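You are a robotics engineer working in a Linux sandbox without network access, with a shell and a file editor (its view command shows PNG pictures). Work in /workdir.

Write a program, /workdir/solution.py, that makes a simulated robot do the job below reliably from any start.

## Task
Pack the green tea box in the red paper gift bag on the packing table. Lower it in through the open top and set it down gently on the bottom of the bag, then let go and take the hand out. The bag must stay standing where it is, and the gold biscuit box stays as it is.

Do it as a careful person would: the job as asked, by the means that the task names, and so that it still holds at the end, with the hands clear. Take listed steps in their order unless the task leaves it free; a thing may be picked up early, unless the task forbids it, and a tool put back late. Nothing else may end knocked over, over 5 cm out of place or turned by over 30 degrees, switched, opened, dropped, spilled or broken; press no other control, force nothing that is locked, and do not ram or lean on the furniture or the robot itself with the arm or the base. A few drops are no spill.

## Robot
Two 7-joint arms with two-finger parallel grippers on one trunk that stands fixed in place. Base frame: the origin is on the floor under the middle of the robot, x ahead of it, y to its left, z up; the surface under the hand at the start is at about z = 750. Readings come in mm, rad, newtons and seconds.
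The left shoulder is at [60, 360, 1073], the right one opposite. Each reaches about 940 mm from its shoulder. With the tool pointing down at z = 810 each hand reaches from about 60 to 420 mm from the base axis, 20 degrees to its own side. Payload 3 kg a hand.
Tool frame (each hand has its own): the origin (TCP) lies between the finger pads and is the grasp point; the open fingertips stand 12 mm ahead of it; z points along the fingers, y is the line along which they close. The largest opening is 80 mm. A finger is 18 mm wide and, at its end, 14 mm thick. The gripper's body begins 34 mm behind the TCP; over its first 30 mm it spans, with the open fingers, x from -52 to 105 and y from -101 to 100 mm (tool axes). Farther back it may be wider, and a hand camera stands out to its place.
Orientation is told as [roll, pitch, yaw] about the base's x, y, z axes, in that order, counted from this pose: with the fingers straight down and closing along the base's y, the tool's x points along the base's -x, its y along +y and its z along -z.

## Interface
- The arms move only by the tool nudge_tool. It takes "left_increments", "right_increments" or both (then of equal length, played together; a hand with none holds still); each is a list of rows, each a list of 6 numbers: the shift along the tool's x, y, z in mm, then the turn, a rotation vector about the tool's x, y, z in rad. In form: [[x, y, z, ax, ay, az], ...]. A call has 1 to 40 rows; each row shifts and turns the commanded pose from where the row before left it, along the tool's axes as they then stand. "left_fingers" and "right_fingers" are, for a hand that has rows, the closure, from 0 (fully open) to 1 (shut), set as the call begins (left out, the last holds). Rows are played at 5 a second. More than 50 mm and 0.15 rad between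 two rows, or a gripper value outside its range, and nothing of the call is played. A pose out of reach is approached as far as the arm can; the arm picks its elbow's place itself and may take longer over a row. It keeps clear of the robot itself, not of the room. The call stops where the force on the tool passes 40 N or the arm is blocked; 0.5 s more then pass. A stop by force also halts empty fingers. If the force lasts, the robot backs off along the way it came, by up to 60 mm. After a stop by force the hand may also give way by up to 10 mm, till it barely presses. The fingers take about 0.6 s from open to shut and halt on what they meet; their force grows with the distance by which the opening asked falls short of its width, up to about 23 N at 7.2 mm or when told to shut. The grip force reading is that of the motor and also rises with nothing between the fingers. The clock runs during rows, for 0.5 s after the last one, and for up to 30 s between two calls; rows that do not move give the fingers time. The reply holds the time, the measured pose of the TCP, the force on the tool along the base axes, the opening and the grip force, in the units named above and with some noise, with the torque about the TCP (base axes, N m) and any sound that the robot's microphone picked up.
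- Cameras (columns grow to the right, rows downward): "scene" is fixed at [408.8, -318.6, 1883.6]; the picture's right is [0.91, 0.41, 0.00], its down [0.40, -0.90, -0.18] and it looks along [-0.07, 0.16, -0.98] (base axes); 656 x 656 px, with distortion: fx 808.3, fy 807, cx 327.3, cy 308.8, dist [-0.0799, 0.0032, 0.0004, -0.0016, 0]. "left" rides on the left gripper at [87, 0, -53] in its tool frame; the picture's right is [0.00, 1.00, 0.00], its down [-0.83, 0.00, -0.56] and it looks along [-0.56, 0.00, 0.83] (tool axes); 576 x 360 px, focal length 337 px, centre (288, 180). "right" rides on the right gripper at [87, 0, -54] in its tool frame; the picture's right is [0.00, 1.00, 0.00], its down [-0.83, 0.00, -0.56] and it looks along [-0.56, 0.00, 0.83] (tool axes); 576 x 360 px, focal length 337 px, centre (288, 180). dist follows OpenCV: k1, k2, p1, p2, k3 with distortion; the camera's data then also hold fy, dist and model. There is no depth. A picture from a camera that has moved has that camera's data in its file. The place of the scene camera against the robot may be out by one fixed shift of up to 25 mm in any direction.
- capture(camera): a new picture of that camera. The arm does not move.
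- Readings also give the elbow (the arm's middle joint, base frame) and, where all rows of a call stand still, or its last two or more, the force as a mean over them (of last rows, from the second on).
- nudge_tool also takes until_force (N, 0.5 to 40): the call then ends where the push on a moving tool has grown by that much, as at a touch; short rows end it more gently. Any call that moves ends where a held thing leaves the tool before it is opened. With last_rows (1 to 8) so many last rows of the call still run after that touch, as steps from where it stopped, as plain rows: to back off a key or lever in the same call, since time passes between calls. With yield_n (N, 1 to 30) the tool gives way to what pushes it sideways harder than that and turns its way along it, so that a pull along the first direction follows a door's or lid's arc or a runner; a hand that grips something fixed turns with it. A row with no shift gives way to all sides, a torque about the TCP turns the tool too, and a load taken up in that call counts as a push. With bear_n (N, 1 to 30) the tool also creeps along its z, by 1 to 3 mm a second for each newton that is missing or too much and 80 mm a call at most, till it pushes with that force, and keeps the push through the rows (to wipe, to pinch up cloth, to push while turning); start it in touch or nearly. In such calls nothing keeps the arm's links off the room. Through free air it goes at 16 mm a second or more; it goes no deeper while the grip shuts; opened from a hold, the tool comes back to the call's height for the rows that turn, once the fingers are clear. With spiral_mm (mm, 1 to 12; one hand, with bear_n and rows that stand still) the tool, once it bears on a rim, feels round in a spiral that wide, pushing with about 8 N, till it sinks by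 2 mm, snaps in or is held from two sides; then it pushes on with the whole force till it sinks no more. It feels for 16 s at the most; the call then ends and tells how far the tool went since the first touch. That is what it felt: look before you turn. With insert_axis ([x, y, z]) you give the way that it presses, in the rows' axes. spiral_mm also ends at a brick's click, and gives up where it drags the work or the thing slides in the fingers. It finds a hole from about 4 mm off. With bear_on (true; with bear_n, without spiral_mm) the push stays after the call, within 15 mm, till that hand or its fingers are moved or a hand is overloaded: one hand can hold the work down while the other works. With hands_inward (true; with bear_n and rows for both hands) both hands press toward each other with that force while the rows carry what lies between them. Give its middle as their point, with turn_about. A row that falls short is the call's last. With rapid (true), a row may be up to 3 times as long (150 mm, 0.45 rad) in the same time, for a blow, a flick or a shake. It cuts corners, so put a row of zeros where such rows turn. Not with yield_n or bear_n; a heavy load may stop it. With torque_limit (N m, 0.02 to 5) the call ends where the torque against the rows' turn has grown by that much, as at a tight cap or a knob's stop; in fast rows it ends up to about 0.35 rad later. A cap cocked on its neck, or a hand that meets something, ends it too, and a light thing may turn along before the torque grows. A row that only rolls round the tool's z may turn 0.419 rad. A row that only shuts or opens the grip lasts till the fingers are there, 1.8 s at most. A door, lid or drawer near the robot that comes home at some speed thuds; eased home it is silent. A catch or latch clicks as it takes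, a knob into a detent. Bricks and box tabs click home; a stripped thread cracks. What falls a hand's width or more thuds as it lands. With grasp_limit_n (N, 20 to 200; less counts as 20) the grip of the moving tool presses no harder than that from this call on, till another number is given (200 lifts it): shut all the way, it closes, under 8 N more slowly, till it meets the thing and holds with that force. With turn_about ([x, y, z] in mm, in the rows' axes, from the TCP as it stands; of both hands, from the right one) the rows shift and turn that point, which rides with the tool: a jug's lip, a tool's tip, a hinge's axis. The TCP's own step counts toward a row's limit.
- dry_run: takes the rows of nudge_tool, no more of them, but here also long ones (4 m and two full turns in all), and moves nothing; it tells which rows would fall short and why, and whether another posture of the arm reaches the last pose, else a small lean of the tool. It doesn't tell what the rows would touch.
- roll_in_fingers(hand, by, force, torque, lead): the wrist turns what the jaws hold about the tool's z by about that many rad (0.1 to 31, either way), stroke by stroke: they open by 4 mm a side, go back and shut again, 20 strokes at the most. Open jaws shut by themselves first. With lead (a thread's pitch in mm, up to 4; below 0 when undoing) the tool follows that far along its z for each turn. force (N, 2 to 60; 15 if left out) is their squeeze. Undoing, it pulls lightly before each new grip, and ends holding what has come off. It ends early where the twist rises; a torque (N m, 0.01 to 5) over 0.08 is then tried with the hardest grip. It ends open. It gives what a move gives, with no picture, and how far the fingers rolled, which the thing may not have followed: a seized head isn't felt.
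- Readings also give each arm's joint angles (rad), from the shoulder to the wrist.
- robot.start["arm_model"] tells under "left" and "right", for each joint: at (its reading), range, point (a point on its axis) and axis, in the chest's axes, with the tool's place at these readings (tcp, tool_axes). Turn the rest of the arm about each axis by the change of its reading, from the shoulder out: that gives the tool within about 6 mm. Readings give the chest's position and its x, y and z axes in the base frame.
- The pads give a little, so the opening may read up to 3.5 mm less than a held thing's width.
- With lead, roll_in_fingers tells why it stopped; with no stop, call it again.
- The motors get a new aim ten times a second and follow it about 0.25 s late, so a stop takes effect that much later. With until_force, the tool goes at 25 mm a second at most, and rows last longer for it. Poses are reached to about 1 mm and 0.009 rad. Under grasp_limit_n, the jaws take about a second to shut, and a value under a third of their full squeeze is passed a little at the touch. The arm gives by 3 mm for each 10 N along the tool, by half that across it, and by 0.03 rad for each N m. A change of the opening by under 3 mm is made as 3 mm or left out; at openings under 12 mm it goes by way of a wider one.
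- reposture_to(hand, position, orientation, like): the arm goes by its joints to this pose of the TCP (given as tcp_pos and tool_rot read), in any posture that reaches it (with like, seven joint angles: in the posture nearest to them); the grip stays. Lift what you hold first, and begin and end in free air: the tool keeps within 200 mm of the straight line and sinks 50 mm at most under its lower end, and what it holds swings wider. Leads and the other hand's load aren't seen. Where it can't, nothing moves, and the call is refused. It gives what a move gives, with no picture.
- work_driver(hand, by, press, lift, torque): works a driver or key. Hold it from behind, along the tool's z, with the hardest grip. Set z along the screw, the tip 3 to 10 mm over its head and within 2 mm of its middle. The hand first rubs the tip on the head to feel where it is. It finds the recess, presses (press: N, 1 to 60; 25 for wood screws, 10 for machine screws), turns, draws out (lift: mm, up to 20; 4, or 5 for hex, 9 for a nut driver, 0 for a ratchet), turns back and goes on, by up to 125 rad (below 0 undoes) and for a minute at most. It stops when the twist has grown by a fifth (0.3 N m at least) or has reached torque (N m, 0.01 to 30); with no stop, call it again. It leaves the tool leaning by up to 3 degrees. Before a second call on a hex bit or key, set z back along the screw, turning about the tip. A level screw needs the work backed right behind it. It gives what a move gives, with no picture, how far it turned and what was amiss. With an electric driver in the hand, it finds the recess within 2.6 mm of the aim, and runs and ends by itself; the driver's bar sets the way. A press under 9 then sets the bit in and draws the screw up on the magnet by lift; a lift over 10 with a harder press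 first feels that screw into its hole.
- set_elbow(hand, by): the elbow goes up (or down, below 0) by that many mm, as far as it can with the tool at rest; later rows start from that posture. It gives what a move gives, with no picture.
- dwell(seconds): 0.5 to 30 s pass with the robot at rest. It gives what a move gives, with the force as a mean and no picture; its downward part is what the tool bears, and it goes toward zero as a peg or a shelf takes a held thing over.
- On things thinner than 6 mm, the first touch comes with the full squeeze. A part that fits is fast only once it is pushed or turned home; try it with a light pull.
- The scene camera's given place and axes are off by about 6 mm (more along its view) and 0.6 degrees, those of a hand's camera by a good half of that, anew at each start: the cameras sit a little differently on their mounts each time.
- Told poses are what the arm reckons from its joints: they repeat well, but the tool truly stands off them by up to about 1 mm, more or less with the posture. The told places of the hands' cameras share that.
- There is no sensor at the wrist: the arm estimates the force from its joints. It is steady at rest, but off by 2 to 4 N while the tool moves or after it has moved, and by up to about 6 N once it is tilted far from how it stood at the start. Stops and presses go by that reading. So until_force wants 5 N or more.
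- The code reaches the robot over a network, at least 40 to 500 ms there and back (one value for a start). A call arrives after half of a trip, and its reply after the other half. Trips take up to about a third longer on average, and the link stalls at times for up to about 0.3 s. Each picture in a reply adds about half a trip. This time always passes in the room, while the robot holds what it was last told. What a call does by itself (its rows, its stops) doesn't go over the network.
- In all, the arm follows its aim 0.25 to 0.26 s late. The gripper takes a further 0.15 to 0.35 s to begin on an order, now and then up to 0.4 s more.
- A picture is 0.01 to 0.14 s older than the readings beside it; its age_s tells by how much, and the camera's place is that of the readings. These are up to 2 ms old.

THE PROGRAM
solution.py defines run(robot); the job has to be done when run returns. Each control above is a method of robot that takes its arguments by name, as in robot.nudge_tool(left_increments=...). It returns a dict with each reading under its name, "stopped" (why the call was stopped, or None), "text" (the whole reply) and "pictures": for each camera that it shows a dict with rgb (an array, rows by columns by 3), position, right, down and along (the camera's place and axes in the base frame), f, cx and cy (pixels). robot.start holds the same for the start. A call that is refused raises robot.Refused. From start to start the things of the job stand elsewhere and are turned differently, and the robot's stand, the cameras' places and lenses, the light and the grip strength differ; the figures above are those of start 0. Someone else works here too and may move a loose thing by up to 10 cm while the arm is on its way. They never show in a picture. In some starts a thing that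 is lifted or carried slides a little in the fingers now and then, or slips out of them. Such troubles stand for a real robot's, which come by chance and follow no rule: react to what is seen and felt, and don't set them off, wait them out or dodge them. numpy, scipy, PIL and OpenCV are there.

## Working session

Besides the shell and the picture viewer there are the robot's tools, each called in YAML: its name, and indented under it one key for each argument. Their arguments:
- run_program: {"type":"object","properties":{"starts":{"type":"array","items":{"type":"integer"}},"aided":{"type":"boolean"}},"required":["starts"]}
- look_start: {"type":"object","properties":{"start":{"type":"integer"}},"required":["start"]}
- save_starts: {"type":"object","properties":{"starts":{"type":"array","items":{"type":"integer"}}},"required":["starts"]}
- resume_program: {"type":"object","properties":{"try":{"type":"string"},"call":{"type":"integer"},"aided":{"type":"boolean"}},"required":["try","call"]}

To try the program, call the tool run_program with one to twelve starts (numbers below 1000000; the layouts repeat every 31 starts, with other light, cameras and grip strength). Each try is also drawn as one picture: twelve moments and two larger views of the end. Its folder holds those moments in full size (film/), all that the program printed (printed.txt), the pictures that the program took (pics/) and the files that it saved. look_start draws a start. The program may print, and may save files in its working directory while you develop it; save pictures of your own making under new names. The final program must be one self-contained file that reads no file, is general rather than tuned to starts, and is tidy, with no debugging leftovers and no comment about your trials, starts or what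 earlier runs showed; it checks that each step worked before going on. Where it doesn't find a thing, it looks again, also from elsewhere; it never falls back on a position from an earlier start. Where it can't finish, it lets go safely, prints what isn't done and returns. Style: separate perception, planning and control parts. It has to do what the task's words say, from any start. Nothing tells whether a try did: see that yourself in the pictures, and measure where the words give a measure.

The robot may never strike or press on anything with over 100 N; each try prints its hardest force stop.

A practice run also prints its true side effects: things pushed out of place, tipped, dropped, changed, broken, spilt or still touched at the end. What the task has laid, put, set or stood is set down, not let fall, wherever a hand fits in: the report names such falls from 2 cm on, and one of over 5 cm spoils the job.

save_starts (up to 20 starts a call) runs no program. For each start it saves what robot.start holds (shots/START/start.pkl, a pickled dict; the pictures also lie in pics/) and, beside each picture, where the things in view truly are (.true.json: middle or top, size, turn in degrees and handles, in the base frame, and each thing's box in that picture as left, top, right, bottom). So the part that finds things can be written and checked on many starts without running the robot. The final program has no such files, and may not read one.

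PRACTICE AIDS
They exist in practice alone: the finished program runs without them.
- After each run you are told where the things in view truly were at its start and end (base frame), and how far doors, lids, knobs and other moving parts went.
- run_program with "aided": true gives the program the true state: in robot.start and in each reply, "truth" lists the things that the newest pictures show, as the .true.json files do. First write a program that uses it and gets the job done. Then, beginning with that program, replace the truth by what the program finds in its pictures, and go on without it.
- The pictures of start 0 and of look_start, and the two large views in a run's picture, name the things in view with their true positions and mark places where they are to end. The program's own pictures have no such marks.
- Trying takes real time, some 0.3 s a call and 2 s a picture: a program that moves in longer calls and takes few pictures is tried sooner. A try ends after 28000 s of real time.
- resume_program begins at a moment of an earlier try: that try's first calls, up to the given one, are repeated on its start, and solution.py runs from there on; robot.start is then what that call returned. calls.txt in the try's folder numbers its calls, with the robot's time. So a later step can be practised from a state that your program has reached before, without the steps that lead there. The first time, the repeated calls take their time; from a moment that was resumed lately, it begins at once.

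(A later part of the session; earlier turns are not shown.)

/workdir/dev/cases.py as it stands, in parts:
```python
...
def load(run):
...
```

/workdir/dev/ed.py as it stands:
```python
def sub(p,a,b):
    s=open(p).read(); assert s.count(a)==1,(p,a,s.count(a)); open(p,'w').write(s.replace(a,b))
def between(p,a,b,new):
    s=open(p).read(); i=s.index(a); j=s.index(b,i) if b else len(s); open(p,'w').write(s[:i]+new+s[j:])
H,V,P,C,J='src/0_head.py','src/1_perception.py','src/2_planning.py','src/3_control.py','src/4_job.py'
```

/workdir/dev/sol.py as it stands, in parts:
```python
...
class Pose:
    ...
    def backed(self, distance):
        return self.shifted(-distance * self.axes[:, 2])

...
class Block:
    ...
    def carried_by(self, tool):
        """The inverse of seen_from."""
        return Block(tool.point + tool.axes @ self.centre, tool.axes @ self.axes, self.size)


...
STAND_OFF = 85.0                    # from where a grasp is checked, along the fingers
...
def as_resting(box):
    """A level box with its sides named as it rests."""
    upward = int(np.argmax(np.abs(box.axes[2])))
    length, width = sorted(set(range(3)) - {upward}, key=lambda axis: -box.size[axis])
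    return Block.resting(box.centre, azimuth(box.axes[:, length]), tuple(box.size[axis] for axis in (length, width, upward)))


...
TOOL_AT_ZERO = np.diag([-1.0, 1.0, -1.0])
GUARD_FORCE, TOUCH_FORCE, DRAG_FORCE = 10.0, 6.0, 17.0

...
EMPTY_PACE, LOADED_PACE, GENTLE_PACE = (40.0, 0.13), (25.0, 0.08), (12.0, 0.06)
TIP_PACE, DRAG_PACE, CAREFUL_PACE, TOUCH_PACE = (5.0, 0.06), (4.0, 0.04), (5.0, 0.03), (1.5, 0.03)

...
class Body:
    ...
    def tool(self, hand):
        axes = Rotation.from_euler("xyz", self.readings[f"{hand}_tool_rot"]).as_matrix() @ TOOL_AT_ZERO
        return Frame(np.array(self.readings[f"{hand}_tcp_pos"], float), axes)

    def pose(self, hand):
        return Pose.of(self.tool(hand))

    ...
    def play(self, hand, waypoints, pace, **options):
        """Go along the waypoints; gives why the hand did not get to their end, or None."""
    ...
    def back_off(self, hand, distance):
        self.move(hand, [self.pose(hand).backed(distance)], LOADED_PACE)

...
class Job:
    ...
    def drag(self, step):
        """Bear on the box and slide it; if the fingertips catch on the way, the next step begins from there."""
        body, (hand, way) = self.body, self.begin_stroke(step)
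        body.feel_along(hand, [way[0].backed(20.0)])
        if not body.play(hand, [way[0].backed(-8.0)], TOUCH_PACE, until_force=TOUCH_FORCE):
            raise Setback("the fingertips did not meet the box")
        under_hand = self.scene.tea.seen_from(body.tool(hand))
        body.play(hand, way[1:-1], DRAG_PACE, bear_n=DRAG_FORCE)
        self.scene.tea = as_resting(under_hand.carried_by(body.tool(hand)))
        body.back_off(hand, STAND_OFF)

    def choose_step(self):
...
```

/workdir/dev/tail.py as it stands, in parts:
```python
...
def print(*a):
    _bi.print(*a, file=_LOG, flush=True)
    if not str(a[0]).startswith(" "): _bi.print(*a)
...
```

```bash
cd /workdir; sed -n 340,660p src/2_planning.py
```

```text
    loaded: Stance


def hand_sweep(pose, opening):
    """The space that the open hand needs between a pose and its stand-off."""
    return np.vstack([hand_spheres(pose.backed(back), opening) for back in np.linspace(0, STAND_OFF, 7)])


def hand_fits(grip, scene, margin):
    spheres = hand_sweep(grip.on(scene.tea), grip.opening)
    return gap_to(spheres, scene.bystanders) > margin and gap_to(spheres, [scene.tea]) > 2.0


def plan_pick(stance, grip, scene, margin):
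    if not hand_fits(grip, scene, margin):
        return None
    pose = grip.on(scene.tea)
    approach = plan_travel(replace(stance, opening=grip.opening), pose.backed(STAND_OFF), scene.everything, margin)
    descent = approach and follow(approach.end, [pose])
    if not descent or not descent.keeps_clear(scene.bystanders, margin):
        return None
    return Pick(grip, approach, descent, replace(descent.end, opening=scene.tea.size[1], load=scene.tea.seen_from(pose)))


def resting_pose(pose, load):
    """That pose at the height at which the load touches the table."""
    return pose.shifted((TABLE_Z - load.carried_by(pose).corners[:, 2].min()) * UP)


def level_lean(pose, load):
    """The lean nearest to the pose's at which the load stands level."""
    height_axis = load.carried_by(pose).axes[:, 2]
    return pose.lean - wrap(np.arctan2(height_axis @ direction(pose.heading), height_axis[2]), np.pi / 2)


def as_resting(box):
    """A level box with its sides named as it rests."""
    upward = int(np.argmax(np.abs(box.axes[2])))
    length, width = sorted(set(range(3)) - {upward}, key=lambda axis: -box.size[axis])
    return Block.resting(box.centre, azimuth(box.axes[:, length]), tuple(box.size[axis] for axis in (length, width, upward)))


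def has_room_to_put(pose, load, obstacles, margin):
    resting = resting_pose(pose, load)
    return gap_to(np.vstack([hand_sweep(resting, RELEASE_OPENING), edge_spheres(load.carried_by(resting))]), obstacles) > margin


def plan_put(stance, pose, obstacles, margin, floor):
    """Carry the load to just above where it rests with the hand in that pose."""
    if not has_room_to_put(pose, stance.load, obstacles, margin):
        return None
    resting = resting_pose(pose, stance.load)
    motion = plan_travel(stance, resting.shifted(15 * UP), obstacles, margin, floor)
    return motion if motion and can_leave(replace(motion.end, load=None), [resting, resting.backed(STAND_OFF)]) else None


# ---- Into the bag ------------------------------------------------------------------------------------

@dataclass(frozen=True, eq=False)
class Entry:
    """One of the ways into the bag."""
    side: int           # towards which end
    twist: float        # turns the camera towards the bag's middle
    ease: float         # less lean above the bag, where the arm reaches less far

    def waypoints(self, bag, lean=PACKING_LEAN):
        heading = bag.yaw + np.pi / 2 + self.side * self.twist
        return [Pose(bag.point(self.side * ENTRY_ALONG, across - 60 * np.sin(self.ease * share), height),
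                     heading, lean - self.ease * share) for across, height, share in ENTRY]


@dataclass
class Packing:
    entry: Entry
    carry: Motion
    descent: Motion
    rim_gap: float      # between wrist and rim when the box stands on the bottom


def plan_packing(stance, scene):
    """Carry the held box over the bag and lower it to the bottom, by the plainest way that leaves the wrist room."""
    rim, packings = as_spheres(scene.bag.rim_points + 4 * UP), []
    for ease, twist in product(np.radians([0, 10, 20]), np.radians([5, 13])):
        for entry in (Entry(side, twist, ease) for side in (1, -1)):
            waypoints = entry.waypoints(scene.bag)
            carry = plan_travel(stance, waypoints[0], scene.bystanders)
            descent = carry and follow(carry.end, waypoints[1:] + [resting_pose(waypoints[-1], stance.load)])
            if descent:
                packings.append(Packing(entry, carry, descent, gap_between(stance.chain.link_spheres(descent.end.joints), rim)))
        if any(packing.rim_gap > -4.0 for packing in packings):
            break
    return max((packing for packing in packings if packing.rim_gap > -10.0), key=lambda packing: packing.rim_gap, default=None)


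def packing_grips(box):
    return [Grip(box.yaw + flip, PACKING_LEAN, PACKING_OFFSET, PACKING_DEPTH, opening)
            for opening, flip in product((70.0, 54.0), (0.0, np.pi))]


def packing_hands(stances, scene):
    """The hands that could lower the box into the bag from one of these stances."""
    box = Block.resting(np.zeros(2), 0.0, UPRIGHT)
    load = box.seen_from(packing_grips(box)[0].on(box))
    return [hand for hand in HANDS if any(plan_packing(replace(stance, opening=UPRIGHT[1], load=load), scene)
                                          for stance in stances if stance.chain.hand == hand)]


# ---- The next step -----------------------------------------------------------------------------------

@dataclass
class Pack:
    """Take the upright box into the bag."""
    pick: Pick
    lift: Motion


@dataclass
class Move:
    """Take the box and put it down elsewhere or another way up."""
    pick: Pick
    carry: Motion


@dataclass
class Tip:
    """Turn the flat box, which is too wide to grip, onto its side."""
    approach: Motion
    stroke: Motion
    after: Block


@dataclass
class Drag:
    """Slide the box over the table under the fingertips."""
    approach: Motion
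    stroke: Motion
    after: Block


def shifting_grips(box):
    """Grips for taking the box elsewhere as it is, the plainest first, each with the lean at which it is let go."""
    holds = sorted(product((0, -20, 20, -35, 35, -50), (0, 18, -18, 35, -35)), key=lambda hold: abs(hold[0]) + abs(hold[1]))
    return [(Grip(box.yaw + flip, np.radians(lean), offset, depth, opening), np.radians(lean))
            for (opening, depth), (lean, offset), flip in product(((70.0, 14.0), (54.0, 9.0)), holds, (0.0, np.pi))]


def standing_grips(box):
    """Grips near one end of a box on its side, each with the lean at which the box then stands upright."""
    return [(Grip(box.yaw + flip, np.radians(lean), -np.sign(lean) * 45.0, 22.0, opening), np.radians(lean - np.sign(lean) * 90))
            for opening, lean, flip in product((70.0, 56.0), (-45, -55, -35, 35), (0.0, np.pi))]


def tipping_way(box, outward, side):
    pivot = at_height(box.centre, TABLE_Z) + PIVOT_AHEAD * direction(outward)
    way = []
    for turn, ahead, higher, roll in TIPPING:
        bearing = HOOK_BEARING + np.radians(turn)
        hook = pivot + (ahead - HOOK_RADIUS * np.cos(bearing)) * direction(outward) + (higher + HOOK_RADIUS * np.sin(bearing)) * UP
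        pose = Pose(hook, outward + side * np.pi / 2, 0.0, side * np.radians(roll))
        way.append(pose.shifted(-pose.axes @ (HOOK * [1, side, 1])))
    return way


def pressing_poses(box, opening):
    """Poses in which both fingertips touch the box's top, the most central and upright first."""
    spots = [box.axes @ [along, across, box.size[2] / 2] for along, across in product((0, 40, -40), (0, 22, -22))]
    for spot, lean, bearing in product(sorted(spots, key=np.linalg.norm), np.radians([15, -15, 30, -30, 45, -45]),
                                       np.radians(np.arange(90, 450, 30))):
        pose = Pose(box.centre + spot, box.yaw + bearing, lean)
        tips = pose.point + np.outer([1, -1], (opening / 2 + FINGERTIP[1]) * pose.axes[:, 1])
        if np.all(box.distance(tips - 10 * UP) < -5.0):
            yield pose.shifted(-pose.axes @ (FINGERTIP * [np.sign(lean), 0, 1]))


def sliding_path(box, goal):
    turn = wrap(goal.yaw - box.yaw, np.pi)
    return [Block.resting(box.centre + share * (goal.centre - box.centre), box.yaw + share * turn, box.size)
            for share in np.linspace(0, 1, 9)]


def can_slide(box, goal, obstacles):
    """Whether the way is long enough for the turn, and leaves room or at least no less than there is."""
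    if flat_distance(box.centre, goal.centre) < 20 + DRAG_BEND * abs(wrap(goal.yaw - box.yaw, np.pi)):
        return False
    gaps = (gap_to(edge_spheres(block), obstacles) for block in sliding_path(box, goal))
    needed = min(AMPLE / 2, next(gaps) - 1.0)
    return all(gap > needed for gap in gaps)


class StepPlanner:
    """Finds the step that takes the tea box on: from flat to its side, from there upright, from there into the bag.

    Where there is no room or no reach for that, the box is first shifted to a place that has both.
    """

    def __init__(self, stances, packers):
        self.stances, self.packing_stances = stances, [stance for stance in stances if stance.chain.hand in packers]

    def next_step(self, scene):
        plans = {UPRIGHT: (self.packing, self.shifting), ON_SIDE: (self.standing_up, self.shifting, self.dragging),
                 FLAT: (self.tipping, self.dragging)}[scene.tea.size]
        return first_of(plan(scene, margin) for margins in MARGINS for plan in plans for margin in margins)

    def is_ready(self, scene):
        """Whether the box could be taken on from there with room to spare."""
        if scene.tea.size == ON_SIDE:
            return any(self.picks(standing_grips(scene.tea), scene, AMPLE + 5))
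        return bool((self.packing if scene.tea.size == UPRIGHT else self.tipping)(scene, AMPLE + 5))

    @staticmethod
    def free_places(scene, size, stances):
        """Places on the bare table for a box of that size within easy reach of those arms; near and roomy ones first."""
        places = level_grid(30.0, TABLE_Z).reshape(-1, 3)
        reach = cdist(places[:, :2], [stance.chain.shoulder[:2] for stance in stances])
        room = np.min([thing.distance(places) for thing in scene.bystanders], axis=0) - np.hypot(*size[:2]) / 2
        cost = np.linalg.norm(places - scene.tea.centre, axis=1) + 3 * np.maximum(60.0 - room, 0)
        usable = np.any((reach > 330) & (reach < 690), axis=1) & (room > 5.0)
        return places[usable][np.argsort(cost[usable])]

    def packing(self, scene, margin):
        for stance in self.packing_stances:
            grips = sorted(packing_grips(scene.tea), key=lambda grip: (-grip.opening, abs(wrap(grip.heading - stance.pose.heading))))
            for grip in grips:
                pick = plan_pick(stance, grip, scene, margin)
                lift = pick and plan_lift(pick.loaded, scene.bystanders)
                if lift and plan_packing(lift.end, scene):
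                    return Pack(pick, lift)
        return None

    def picks(self, grips, scene, margin):
        """The first few picks from each stance with those grips, each with its lean for letting go."""
        for stance in self.stances:
            picks = ((plan_pick(stance, grip, scene, margin), lean) for grip, lean in grips)
            yield from islice((pair for pair in picks if pair[0]), 2)

    def endings(self, loaded, lean, scene):
        """Poses at which the held box can be let go, each with the scene that it leaves."""
        size = as_resting(loaded.load.carried_by(replace(loaded.pose, lean=lean))).size
        next_grips = {UPRIGHT: packing_grips, ON_SIDE: lambda box: [grip for grip, _ in standing_grips(box)]}[size]
        for place, swing in product(self.free_places(scene, size, self.packing_stances)[:60], np.radians([0, 45, -45, 90, -90])):
            pose = Pose(np.zeros(3), loaded.pose.heading + swing, lean)
            pose = pose.shifted(place - at_height(loaded.load.carried_by(pose).centre, 0))
            after = replace(scene, tea=Block.resting(place, pose.heading, size))
            if ((size != scene.tea.size or displacement(after.tea, scene.tea, 65.0) > 20.0)
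                    and has_room_to_put(pose, loaded.load, scene.bystanders, AMPLE)
                    and any(hand_fits(grip, after, AMPLE + 5) for grip in next_grips(after.tea))):
                yield pose, after

    def moving(self, grips, scene, margin):
        for pick, lean in self.picks(grips, scene, margin):
            endings = list(islice(self.endings(pick.loaded, lean, scene), 50))
            for floor, (pose, after) in product(FLOORS, endings):
                carry = plan_put(pick.loaded, pose, scene.bystanders, AMPLE, floor)
                if carry and self.is_ready(after):
                    return Move(pick, carry)
        return None

    def shifting(self, scene, margin):
        return self.moving(shifting_grips(scene.tea), scene, margin)

    def standing_up(self, scene, margin):
        return self.moving(standing_grips(scene.tea), scene, margin)

    def stroking(self, way, opening, scene, margin):
        """The approach to a way of the open fingers and the stroke along it, or None."""
        stances = [replace(stance, opening=opening) for stance in self.stances if not any(map(stance.chain.is_too_far, way))]
        if not stances or gap_to(np.vstack([hand_spheres(pose, opening) for pose in way]), scene.bystanders) < margin:
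            return None
        for chain in dict.fromkeys(stance.chain for stance in stances):
            plainest = repostured(Stance(chain, way[0], chain.rest), 0.0)
            for stance in stances if plainest and follow(plainest, way[1:]) else ():
                approach = stance.chain is chain and plan_travel(stance, way[0], scene.everything, margin)
                stroke = approach and plan_stroke(approach.end, way[1:], scene.bystanders, margin)
                if stroke:
                    return approach, stroke
        return None

    def tipping(self, scene, margin):
        box = scene.tea
        landings = {outward: Block.resting(box.centre + (PIVOT_AHEAD + 30) * direction(outward), box.yaw, ON_SIDE)
                    for outward in (box.yaw + np.pi / 2, box.yaw - np.pi / 2)}
        room = {outward: gap_to(edge_spheres(landed), scene.bystanders) for outward, landed in landings.items()}
        for outward, side in product(sorted(room, key=room.get, reverse=True), (1, -1)):
            way = tipping_way(box, outward, side)
            way = [way[0].shifted(STAND_OFF * UP), *way, way[-1].shifted(STAND_OFF * UP)]
            motions = room[outward] > max(margin, 1.0) and self.stroking(way, FULL_OPENING, scene, margin)
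            if motions:
                return Tip(*motions, landings[outward])
        return None

    def drag_goals(self, scene):
        """Where the box could slide to: best to where it can be taken on, else to one slide short of that, else to more room."""
        box, obstacles, direct, indirect = scene.tea, scene.bystanders, [], []
        for place, turn in product(self.free_places(scene, box.size, self.stances)[:150], np.radians([0, 30, -30, 60, -60, 89])):
            goal = Block.resting(place, box.yaw + turn, box.size)
            if can_slide(box, goal, obstacles):
                direct.append(goal)
                if self.is_ready(replace(scene, tea=goal)):
                    yield goal
            else:
                indirect.append(goal)
        targets = list(islice((goal for goal in indirect if self.is_ready(replace(scene, tea=goal))), 6))
        yield from islice((goal for goal in direct if any(can_slide(goal, target, obstacles) for target in targets)), 20)
        rooms = {goal: gap_to(edge_spheres(goal), obstacles) for goal in [box] + direct}
        yield from sorted((goal for goal in direct if rooms[goal] > rooms[box] + 15), key=rooms.get, reverse=True)[:20]

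    def dragging(self, scene, margin):
        presses = list(islice(((opening, pose) for opening in DRAG_OPENINGS for pose in pressing_poses(scene.tea, opening)
                               if not all(stance.chain.is_too_far(pose) for stance in self.stances)
                               and gap_to(hand_sweep(pose, opening), scene.bystanders) > margin), 80))
        for goal in islice(self.drag_goals(scene), 40) if presses else ():
            for opening, pose in presses:
                way = [pose.going_with(scene.tea, box) for box in sliding_path(scene.tea, goal)]
                motions = self.stroking([pose.backed(STAND_OFF), *way, way[-1].backed(STAND_OFF)], opening, scene, margin)
                if motions:
                    return Drag(*motions, goal)
        return None
```

```bash
cd /workdir; ls runs/040_start19; grep -v '^    ' runs/040_start19/log.txt | cut -c1-170 | head -90
```

```text
calls.txt
film
film.png
log.txt
pics
pics.pkl
printed.txt
solution.py
  t5 r 15r [ 350.1 -225.6 1326.2] hd-133 ln0 w79.9 F[0.5, -0.2, 0.2] q[0.56, -0.66, -0.07, 2.02, -0.04, 1.78, -0.34]  
  t13 l 32r [ 444.2   42.1 1269.6] hd-2 ln-26 w79.9 F[0.7, -0.6, -0.5] q[0.64, -0.39, 0.13, 2.09, -0.27, 1.12, -2.34]  
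  pic0 left TRUE tea [493.0, 326.0, 815.0] y110.0 t0; bag [500.2  50.  750. ] top 1051.0
  t17 l 14r [ 438.5  300.4 1194.5] hd20 ln-26 w79.9 F[-0.1, -1.7, 1.5] q[0.41, -0.8, -0.12, 2.57, -0.42, 1.04, -2.33]  
  pic1 left TRUE tea [493.0, 326.0, 815.0] y110.0 t0; bag [500.2  50.  750. ] top 1051.0
  t20 l 8r [ 588.9  273.3 1192.7] hd-1 ln-25 w79.9 F[-1.8, -0.7, 0.0] q[0.59, -0.34, -0.37, 2.24, -0.29, 0.8, -2.78]  
  pic2 left TRUE tea [493.0, 326.0, 815.0] y110.0 t0; bag [500.2  50.  750. ] top 1051.0
Move h130 l ln-35 o0 w70 gap38 to [520. 360.]
  t24 l 4r [ 588.8  273.1 1193.8] hd-0 ln-25 w70.0 F[-2.1, -0.6, 0.6] q[0.59, -0.34, -0.37, 2.24, -0.29, 0.81, -2.78]  
  t32 l 40r [ 484.5  367.8 1108.4] hd-91 ln-34 w70.0 F[-0.1, -2.2, 0.2] q[-0.01, -0.33, -0.23, 2.36, 0.53, 1.3, 1.15]  
  t35 l 8r [476.9 374.7 935.1] hd-71 ln-35 w70.0 F[0.9, -1.6, 1.5] q[0.02, -0.14, -0.22, 2.66, 0.93, 0.75, 0.97]  
  pic3 left TRUE tea [493.0, 326.0, 815.0] y110.0 t0; bag [500.2  50.  750. ] top 1051.0
  t40 l 18r [492.8 326.  865.7] hd-70 ln-35 w70.0 F[-0.9, -1.1, -1.4] q[0.11, 0.09, -0.14, 2.6, 1.24, 0.62, 0.79]  
  pic4 left TRUE tea [493.0, 326.0, 815.0] y110.0 t0; bag [500.2  50.  750. ] top 1051.0
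  t42 l 5r [492.8 326.  865.9] hd-70 ln-35 w43.9 F[-1.4, -1.2, -1.6] q[0.11, 0.09, -0.14, 2.6, 1.24, 0.62, 0.79]  
  t45 l 9r [520.5 359.6 881.8] hd-70 ln-34 w43.9 F[1.0, -2.5, -1.4] q[0.06, 0.11, -0.18, 2.52, 1.09, 0.7, 0.87]  
  pic5 left TRUE tea [521.0, 360.0, 831.0] y110.0 t1; bag [500.2  50.  750. ] top 1051.0
  t49 l 12r [520.8 359.1 866.4] hd-70 ln-35 w43.9 F[-0.5, -2.0, -0.3] q[0.06, 0.15, -0.18, 2.51, 1.14, 0.68, 0.82] stopped in row 12 (left hand): the force on the tool ch
  t51 l 4r [520.7 359.1 866.3] hd-70 ln-35 w55.8 F[-0.4, -2.1, 1.0] q[0.06, 0.15, -0.18, 2.51, 1.14, 0.68, 0.82]  
  t53 l 4r [504.4 405.  935.8] hd-70 ln-35 w55.8 F[0.1, -1.4, 1.2] q[-0.0, -0.05, -0.25, 2.55, 0.88, 0.81, 0.98]  
  t55 l 5r [ 503.5  405.  1104.1] hd-70 ln-34 w55.8 F[-1.1, -2.5, -2.1] q[-0.07, -0.35, -0.22, 2.42, 0.59, 1.11, 1.36]  
  t57 l 8r [ 501.8  414.9 1193.4] hd-70 ln-26 w55.8 F[-0.1, -0.4, -0.6] q[-0.11, -0.4, -0.17, 2.22, 0.4, 1.3, 1.55]  
  pic6 left TRUE tea [521.0, 360.0, 815.0] y110.0 t0; bag [500.2  50.  750. ] top 1051.0
  t61 l 8r [ 648.6  330.7 1193.4] hd-90 ln-26 w55.8 F[-0.4, -1.4, -0.7] q[0.0, 0.09, -0.1, 1.68, 0.46, 1.43, 1.4]  
  pic7 left TRUE tea [521.0, 360.0, 815.0] y110.0 t0; bag [500.2  50.  750. ] top 1051.0
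Pack h130 l ln22 o28 w70 gap22
  t64 l 4r [ 648.5  330.8 1193.5] hd-90 ln-26 w70.0 F[-0.5, -1.3, -0.6] q[0.0, 0.09, -0.1, 1.68, 0.46, 1.43, 1.4]  
  t70 l 29r [519.2 362.9 949.8] hd110 ln22 w70.0 F[0.3, -1.8, -0.9] q[0.32, -0.1, -0.41, 2.55, 0.56, 0.66, -1.76]  
  pic8 left TRUE tea [521.0, 360.0, 815.0] y110.0 t0; bag [500.2  50.  750. ] top 1051.0
  t76 l 19r [529.  330.9 871.4] hd109 ln22 w70.0 F[0.1, -0.6, 0.1] q[0.36, 0.14, -0.33, 2.52, 0.89, 0.52, -1.98]  
  pic9 left TRUE tea [521.0, 360.0, 815.0] y110.0 t0; bag [500.2  50.  750. ] top 1051.0
  t78 l 5r [529.1 331.4 871.1] hd109 ln22 w43.9 F[0.2, 0.0, -0.1] q[0.36, 0.14, -0.33, 2.51, 0.89, 0.52, -1.98]  
  t80 l 5r [529.3 332.8 931.2] hd110 ln22 w43.9 F[0.0, -0.3, -3.3] q[0.36, -0.03, -0.36, 2.54, 0.65, 0.6, -1.77]  
  t83 l 12r [ 530.1  333.8 1212.5] hd110 ln22 w43.9 F[-0.7, -0.3, -3.1] q[0.31, -0.39, -0.33, 2.15, 0.25, 1.24, -1.29]  
  t87 l 12r [ 578.8  323.9 1212.9] hd78 ln22 w43.9 F[-0.9, -0.9, -2.5] q[0.23, 0.56, -0.38, 0.95, 0.31, 2.48, -1.96]  
  t89 l 4r [ 579.1  323.8 1212. ] hd77 ln22 w79.9 F[-0.1, -0.2, -0.6] q[0.23, 0.56, -0.38, 0.95, 0.3, 2.48, -1.97]  TEXT left joints allow a turn about the tool's z of: [
  t91 l 8r [ 530.1  333.5 1213.1] hd111 ln22 w79.9 F[1.0, -0.8, -0.2] q[0.35, -0.39, -0.36, 2.15, 0.23, 1.24, -1.27]  
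DROPPED
Setback: the box slipped out of the fingers.
  t95 l 15r [ 555.5   49.9 1268.7] hd177 ln-25 w79.9 F[-0.6, -0.1, -0.4] q[0.36, 0.6, 0.25, 0.65, 0.1, 2.29, 0.59]  
  pic10 left TRUE tea [472.0, 467.0, 772.0] y-5.0 t90; bag [500.2  50.  750. ] top 1051.0
  t100 l 14r [ 633.6  325.  1192.7] hd180 ln-26 w79.9 F[-1.2, -0.9, -1.0] q[-0.01, 0.42, 0.08, 1.14, 0.0, 2.04, 0.07]  
  pic11 left TRUE tea [472.0, 467.0, 772.0] y-5.0 t90; bag [500.2  50.  750. ] top 1051.0
  t103 l 8r [ 523.5  461.2 1133.9] hd176 ln-26 w79.9 F[0.5, -1.0, -1.1] q[-0.15, 0.02, -0.02, 1.83, -0.1, 1.72, -0.24]  
  pic12 left TRUE tea [472.0, 467.0, 772.0] y-5.0 t90; bag [500.2  50.  750. ] top 1051.0
Drag l gap39 ln15 [468.6 466.6 772.5] y85.4 to [550.  510.  772.5] y55.4
  t106 l 4r [ 523.6  461.3 1133.9] hd176 ln-26 w63.7 F[0.2, -0.8, -1.0] q[-0.15, 0.02, -0.02, 1.83, -0.1, 1.72, -0.24]  
  t112 l 25r [477.4 481.6 890.7] hd55 ln15 w63.7 F[-0.7, -0.5, 1.7] q[0.08, 0.09, -0.4, 2.46, 0.25, 0.83, -2.7]  
  pic13 left TRUE tea [472.0, 467.0, 772.0] y-5.0 t90; bag [500.2  50.  750. ] top 1051.0
  t116 l 13r [469.9 466.3 828.1] hd55 ln15 w63.7 F[0.3, -1.1, 0.1] q[0.07, 0.23, -0.34, 2.49, 0.38, 0.67, -2.79]  
  t120 l 19r [467.1 462.  809.1] hd55 ln15 w63.7 F[-0.4, -0.3, 1.8] q[0.05, 0.28, -0.31, 2.5, 0.44, 0.63, -2.83] stopped in row 16 (left hand): the force on the tool chan
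  t126 l 24r [546.5 505.3 808.1] hd25 ln15 w63.7 F[-6.4, -6.6, 21.9] q[-0.02, 0.47, -0.27, 2.16, 0.23, 0.8, -3.16]  
  t127 l 4r [566.1 514.9 882.2] hd25 ln15 w63.7 F[-0.7, -1.0, -1.5] q[-0.03, 0.36, -0.28, 2.09, 0.16, 0.98, -3.13]  
  t130 l 7r [ 565.7  513.9 1102. ] hd25 ln15 w63.7 F[0.0, -1.3, -0.1] q[-0.03, 0.08, -0.29, 1.85, 0.06, 1.47, -3.04]  
  t133 l 14r [ 519.7  463.4 1133.3] hd55 ln-26 w63.7 F[0.6, -1.6, -0.5] q[-0.08, -0.42, -0.04, 2.44, -0.47, 0.87, -2.04]  
  pic14 left TRUE tea [552.0, 509.0, 772.0] y-32.0 t90; bag [500.2  50.  750. ] top 1051.0
Tip l gap14 ln0 [549.9 511.4 772.5] y58.3 to [618.  469.3 795. ] y58.3
  t136 l 4r [ 519.7  463.5 1133.2] hd55 ln-26 w79.9 F[0.7, -1.6, -0.5] q[-0.08, -0.42, -0.04, 2.44, -0.47, 0.87, -2.04]  
  t140 l 13r [536.7 519.6 890.4] hd58 ln-0 w79.9 F[0.5, -1.1, -0.5] q[0.02, 0.15, -0.34, 2.45, 0.38, 0.47, -2.77]  
  pic15 left TRUE tea [552.0, 509.0, 772.0] y-32.0 t90; bag [500.2  50.  750. ] top 1051.0
  t145 l 17r [537.4 517.1 806.3] hd58 ln0 w79.9 F[0.3, -2.5, -0.2] q[-0.1, 0.38, -0.18, 2.4, 0.62, 0.32, -2.98]  
  t154 l 40r [648.1 447.9 849.6] hd58 ln-0 w79.9 F[0.2, -0.7, -1.9] q[0.4, 0.82, -0.55, 1.56, 0.02, 1.36, -2.24]  
  t157 l 14r [648.2 447.6 919.1] hd58 ln-0 w79.9 F[0.0, -0.3, -1.9] q[0.43, 0.72, -0.59, 1.55, -0.01, 1.47, -2.26]  
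  t159 l 6r [ 648.1  447.1 1128.8] hd58 ln-0 w79.9 F[0.5, -0.5, 0.5] q[0.44, 0.57, -0.67, 1.24, -0.09, 1.9, -2.36]  
  t162 l 8r [ 589.2  423.2 1154. ] hd58 ln-25 w79.9 F[-0.6, -1.5, -0.5] q[0.66, -0.27, -0.62, 2.17, -0.63, 1.05, -1.8]  
  pic16 left TRUE tea [617.0, 468.0, 795.0] y149.0 t90; bag [500.2  50.  750. ] top 1051.0
  t165 l 8r [ 648.   219.6 1191.7] hd88 ln-26 w79.9 F[-1.5, 0.1, -0.1] q[0.81, 0.25, -0.5, 1.49, -0.31, 1.57, -1.26]  
  pic17 left TRUE tea [617.0, 468.0, 795.0] y149.0 t90; bag [500.2  50.  750. ] top 1051.0
Move h90 l ln-35 o45 w70 gap71 to [590.4 492. ]
  t168 l 4r [ 648.   219.9 1191.7] hd88 ln-26 w70.0 F[-1.3, -0.3, 0.1] q[0.81, 0.25, -0.5, 1.49, -0.31, 1.57, -1.26]  
  t175 l 31r [663.3 550.5 887.3] hd-122 ln-35 w70.0 F[1.1, 0.0, 0.2] q[0.08, 0.95, -0.74, 1.3, 0.82, 1.72, 0.27]  
  pic18 left TRUE tea [617.0, 468.0, 795.0] y149.0 t90; bag [500.2  50.  750. ] top 1051.0
  t180 l 18r [640.3 506.2 817.5] hd-122 ln-35 w70.0 F[0.6, -1.3, 0.7] q[0.18, 0.94, -0.7, 1.52, 0.86, 1.54, 0.22]  
  pic19 left TRUE tea [617.0, 468.0, 795.0] y149.0 t90; bag [500.2  50.  750. ] top 1051.0
  t183 l 5r [639.6 506.  817.7] hd-121 ln-35 w43.9 F[-1.0, -1.2, 0.7] q[0.18, 0.93, -0.7, 1.53, 0.86, 1.53, 0.22]  
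  t192 l 40r [594.7 492.7 888.1] hd157 ln46 w43.9 F[0.8, -1.4, 0.3] q[0.16, 0.27, -0.45, 2.35, 1.85, 0.58, -2.32]  
  t194 l 5r [590.4 492.3 874.6] hd148 ln55 w43.9 F[0.6, -1.9, -0.5] q[0.08, 0.32, -0.47, 2.36, 1.86, 0.86, -2.51]  
  pic20 left TRUE tea [610.0, 481.0, 830.0] y-31.0 t1; bag [500.2  50.  750. ] top 1051.0
  t198 l 14r [590.  492.3 859.8] hd149 ln55 w43.9 F[-0.4, -1.6, 2.4] q[0.07, 0.37, -0.46, 2.35, 1.89, 0.88, -2.54] stopped in row 13 (left hand): the force on the tool ch
  t200 l 4r [590.1 492.3 859.8] hd149 ln55 w55.8 F[0.0, -1.3, 2.3] q[0.07, 0.37, -0.46, 2.35, 1.89, 0.88, -2.54]  
  t201 l 4r [530.2 528.3 907.7] hd149 ln55 w55.8 F[-0.1, -2.2, 1.6] q[0.02, 0.14, -0.55, 2.5, 1.68, 0.87, -2.49]  
  t204 l 7r [ 531.7  527.7 1146.8] hd149 ln55 w55.8 F[0.5, -1.6, 0.2] q[-0.06, -0.4, -0.43, 2.46, 1.0, 0.77, -1.7]  
  t207 l 14r [ 660.5  449.2 1193.6] hd148 ln-26 w55.8 F[1.4, -0.7, -2.0] q[-0.03, 0.45, -0.03, 1.1, -0.26, 1.95, -0.66]  
  pic21 left TRUE tea [610.0, 482.0, 815.0] y-31.0 t0; bag [500.2  50.  750. ] top 1051.0
  t212 l 14r [ 646.2  222.1 1193.8] hd90 ln-26 w55.8 F[-1.3, -0.4, -0.2] q[0.2, 0.23, 0.21, 1.47, -0.46, 1.63, -1.15]  
  pic22 left TRUE tea [610.0, 482.0, 815.0] y-31.0 t0; bag [500.2  50.  750. ] top 1051.0
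Pack h130 l ln22 o28 w70 gap90
  t215 l 4r [ 646.2  222.3 1193.8] hd90 ln-26 w70.0 F[-1.0, -0.5, -0.3] q[0.2, 0.23, 0.21, 1.47, -0.46, 1.63, -1.15]  
  t219 l 17r [604.9 483.6 950.2] hd148 ln22 w70.0 F[-0.3, -1.6, 0.2] q[-0.15, 0.12, -0.09, 2.33, 0.63, 0.5, -1.32]  
  pic23 left TRUE tea [610.0, 482.0, 815.0] y-31.0 t0; bag [500.2  50.  750. ] top 1051.0
```

```bash
cd /workdir; python3 - <<'E'
import pickle, cv2, numpy as np
P=pickle.load(open('runs/040_start19/pics.pkl','rb'))
ims=[P[i]['rgb'] for i in (7,12,14,16)]
cv2.imwrite('dev/m.png',cv2.cvtColor(np.vstack([np.hstack(ims[:2]),np.hstack(ims[2:])]),cv2.COLOR_RGB2BGR))
for i in (7,10,11,12,14,16):
    t=P[i]['truth']; t=t['things'] if isinstance(t,dict) else t
    print(i,[(x['name'],x.get('centre')) for x in t if 'mark' in x['name']])
E
```

```text
7 []
10 []
11 []
12 [('marker pen', [412.0, 614.0, 758.0])]
14 [('marker pen', [412.0, 614.0, 758.0])]
16 []
```

View /workdir/dev/m.png

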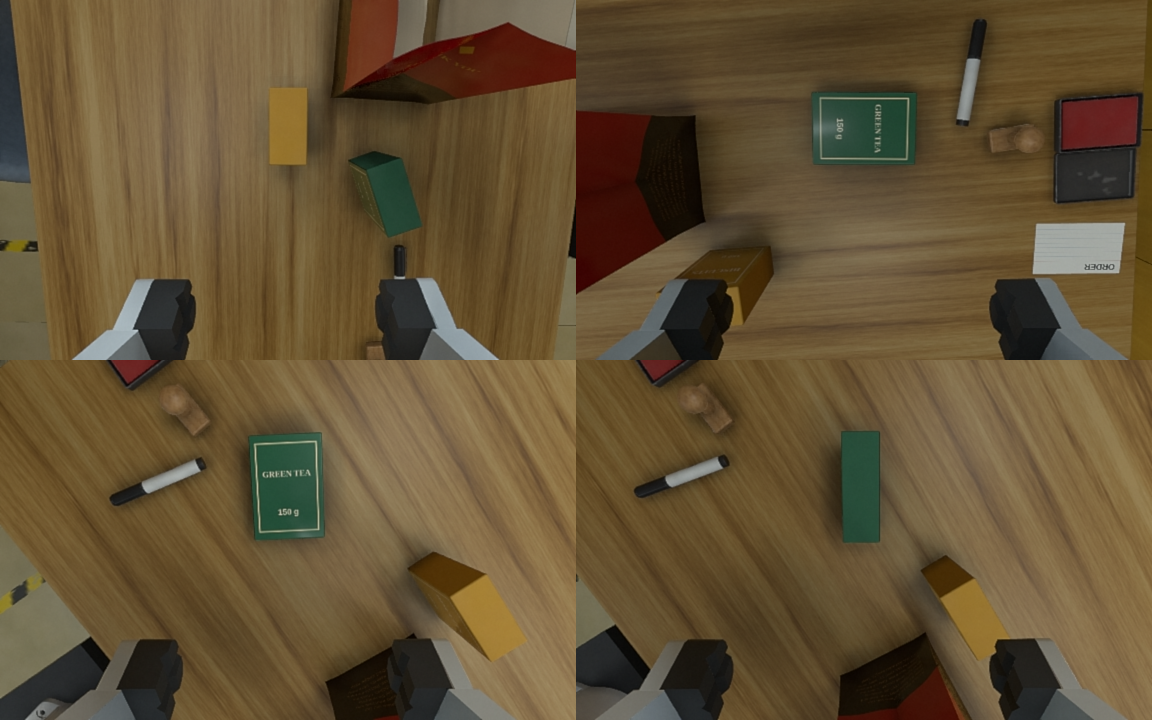

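```bash
cd /workdir; python3 - <<'E'
import sys; sys.path.insert(0,'dev')
from ed import *
sub(C,"GUARD_FORCE, TOUCH_FORCE, DRAG_FORCE = 10.0, 6.0, 17.0","GUARD_FORCE, TOUCH_FORCE, DRAG_FORCE = 10.0, 6.0, 12.0")
sub(C,"(5.0, 0.06), (4.0, 0.04), (5.0, 0.03)","(5.0, 0.06), (2.5, 0.025), (5.0, 0.03)")
sub(J,"""        self.scene.tea = as_resting(under_hand.carried_by(body.tool(hand)))
        body.back_off(hand, STAND_OFF)
""","""        self.scene.tea = as_resting(under_hand.carried_by(body.tool(hand)))
        body.play(hand, [body.pose(hand).backed(STAND_OFF)], LOADED_PACE)
""")
E
grep -h -i "slip\|Setback" runs/03[0-9]_*/printed.txt | sort | uniq -c | sort -rn | head -20; for d in runs/03[3-8]_*; do grep -H -B2 "slipped" $d/log.txt | grep -v "^--" | cut -c1-150; done | head -80
```

```text
     16 Setback: the box slipped out of the fingers.
     11 Setback: the tea box could not be made out.
      7 Setback: no arm finds a way to take the box into the bag.
      1 Setback: the tea box has moved.
      1 Setback: a move of the right hand ended early (the arm fell short).
      1 Setback: a move of the right hand ended early (stopped in row 8 (right hand): the force on the tool passed its limit at 40 N (the readings are from after the stop); the commanded pose is now the measured one).
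      1 Setback: a move of the right hand ended early (stopped in row 3 (right hand): the force on the tool passed its limit at 40 N (the readings are from after the stop); the commanded pose is now the measured one).
      1 Setback: a move of the right hand ended early (stopped in row 23 (right hand): the force on the tool passed its limit at 40 N (the readings are from after the stop); the commanded pose is now the measured one).
      1 Setback: a move of the left hand ended early (stopped in row 10 (left hand): the force on the tool passed its limit at 40 N (the readings are from after the stop); the commanded pose is now the measured one).
      1 <run_path>.Setback: a move of the left hand ended early (the arm fell short)
      1     raise Setback(f"a move of the {hand} hand ended early ({stopped})")
runs/038_start32/log.txt-  t45 l 5r [833.8 380.  870.5] hd-136 ln22 w44.2 F[-0.2, -0.1, 0.0] q[0.03, 0.83, -0.03, 1.43, -0.41, 0.65, 1.09]  
runs/038_start32/log.txt-  t47 l 6r [833.4 380.3 930.8] hd-135 ln22 w16.1 F[0.1, -2.0, -0.8] q[0.03, 0.73, -0.03, 1.44, -0.39, 0.74, 1.06] stopped in 
runs/038_start32/log.txt:Setback: the box slipped out of the fingers.
runs/038_start32/log.txt-  t90 l 5r [854.3 391.1 871.3] hd-135 ln22 w44.2 F[-0.6, -1.3, -0.1] q[-0.09, 0.9, 0.12, 1.3, -0.54, 0.73, 1.12]  
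runs/038_start32/log.txt-  t92 l 6r [839.7 375.8 926.2] hd-135 ln22 w0.0 F[-0.1, -0.2, -1.9] q[-0.07, 0.76, 0.13, 1.39, -0.52, 0.79, 1.13] stopped in 
runs/038_start32/log.txt:Setback: the box slipped out of the fingers.
runs/038_start32/log.txt-  t146 r 15r [ 356.7 -238.9 1326.4] hd-180 ln0 w79.9 F[-0.2, -4.8, -1.0] q[0.29, -0.65, 0.06, 2.02, 0.04, 1.78, 0.34]  
runs/038_start32/log.txt-  t149 l 40r [ 757.2  344.  1212. ] hd-174 ln19 w0.0 F[0.2, 0.5, -0.5] q[-0.41, 0.26, 0.52, 1.5, -0.2, 1.08, 0.24] stopped in
runs/038_start32/log.txt:Setback: the box slipped out of the fingers.grep: runs/033_start32/log.txt: No such file or directory
grep: runs/034_start32/log.txt: No such file or directory
grep: runs/035_start32/log.txt: No such file or directory
grep: runs/036_start28/log.txt: No such file or directory
grep: runs/037_start28/log.txt: No such file or directory
```

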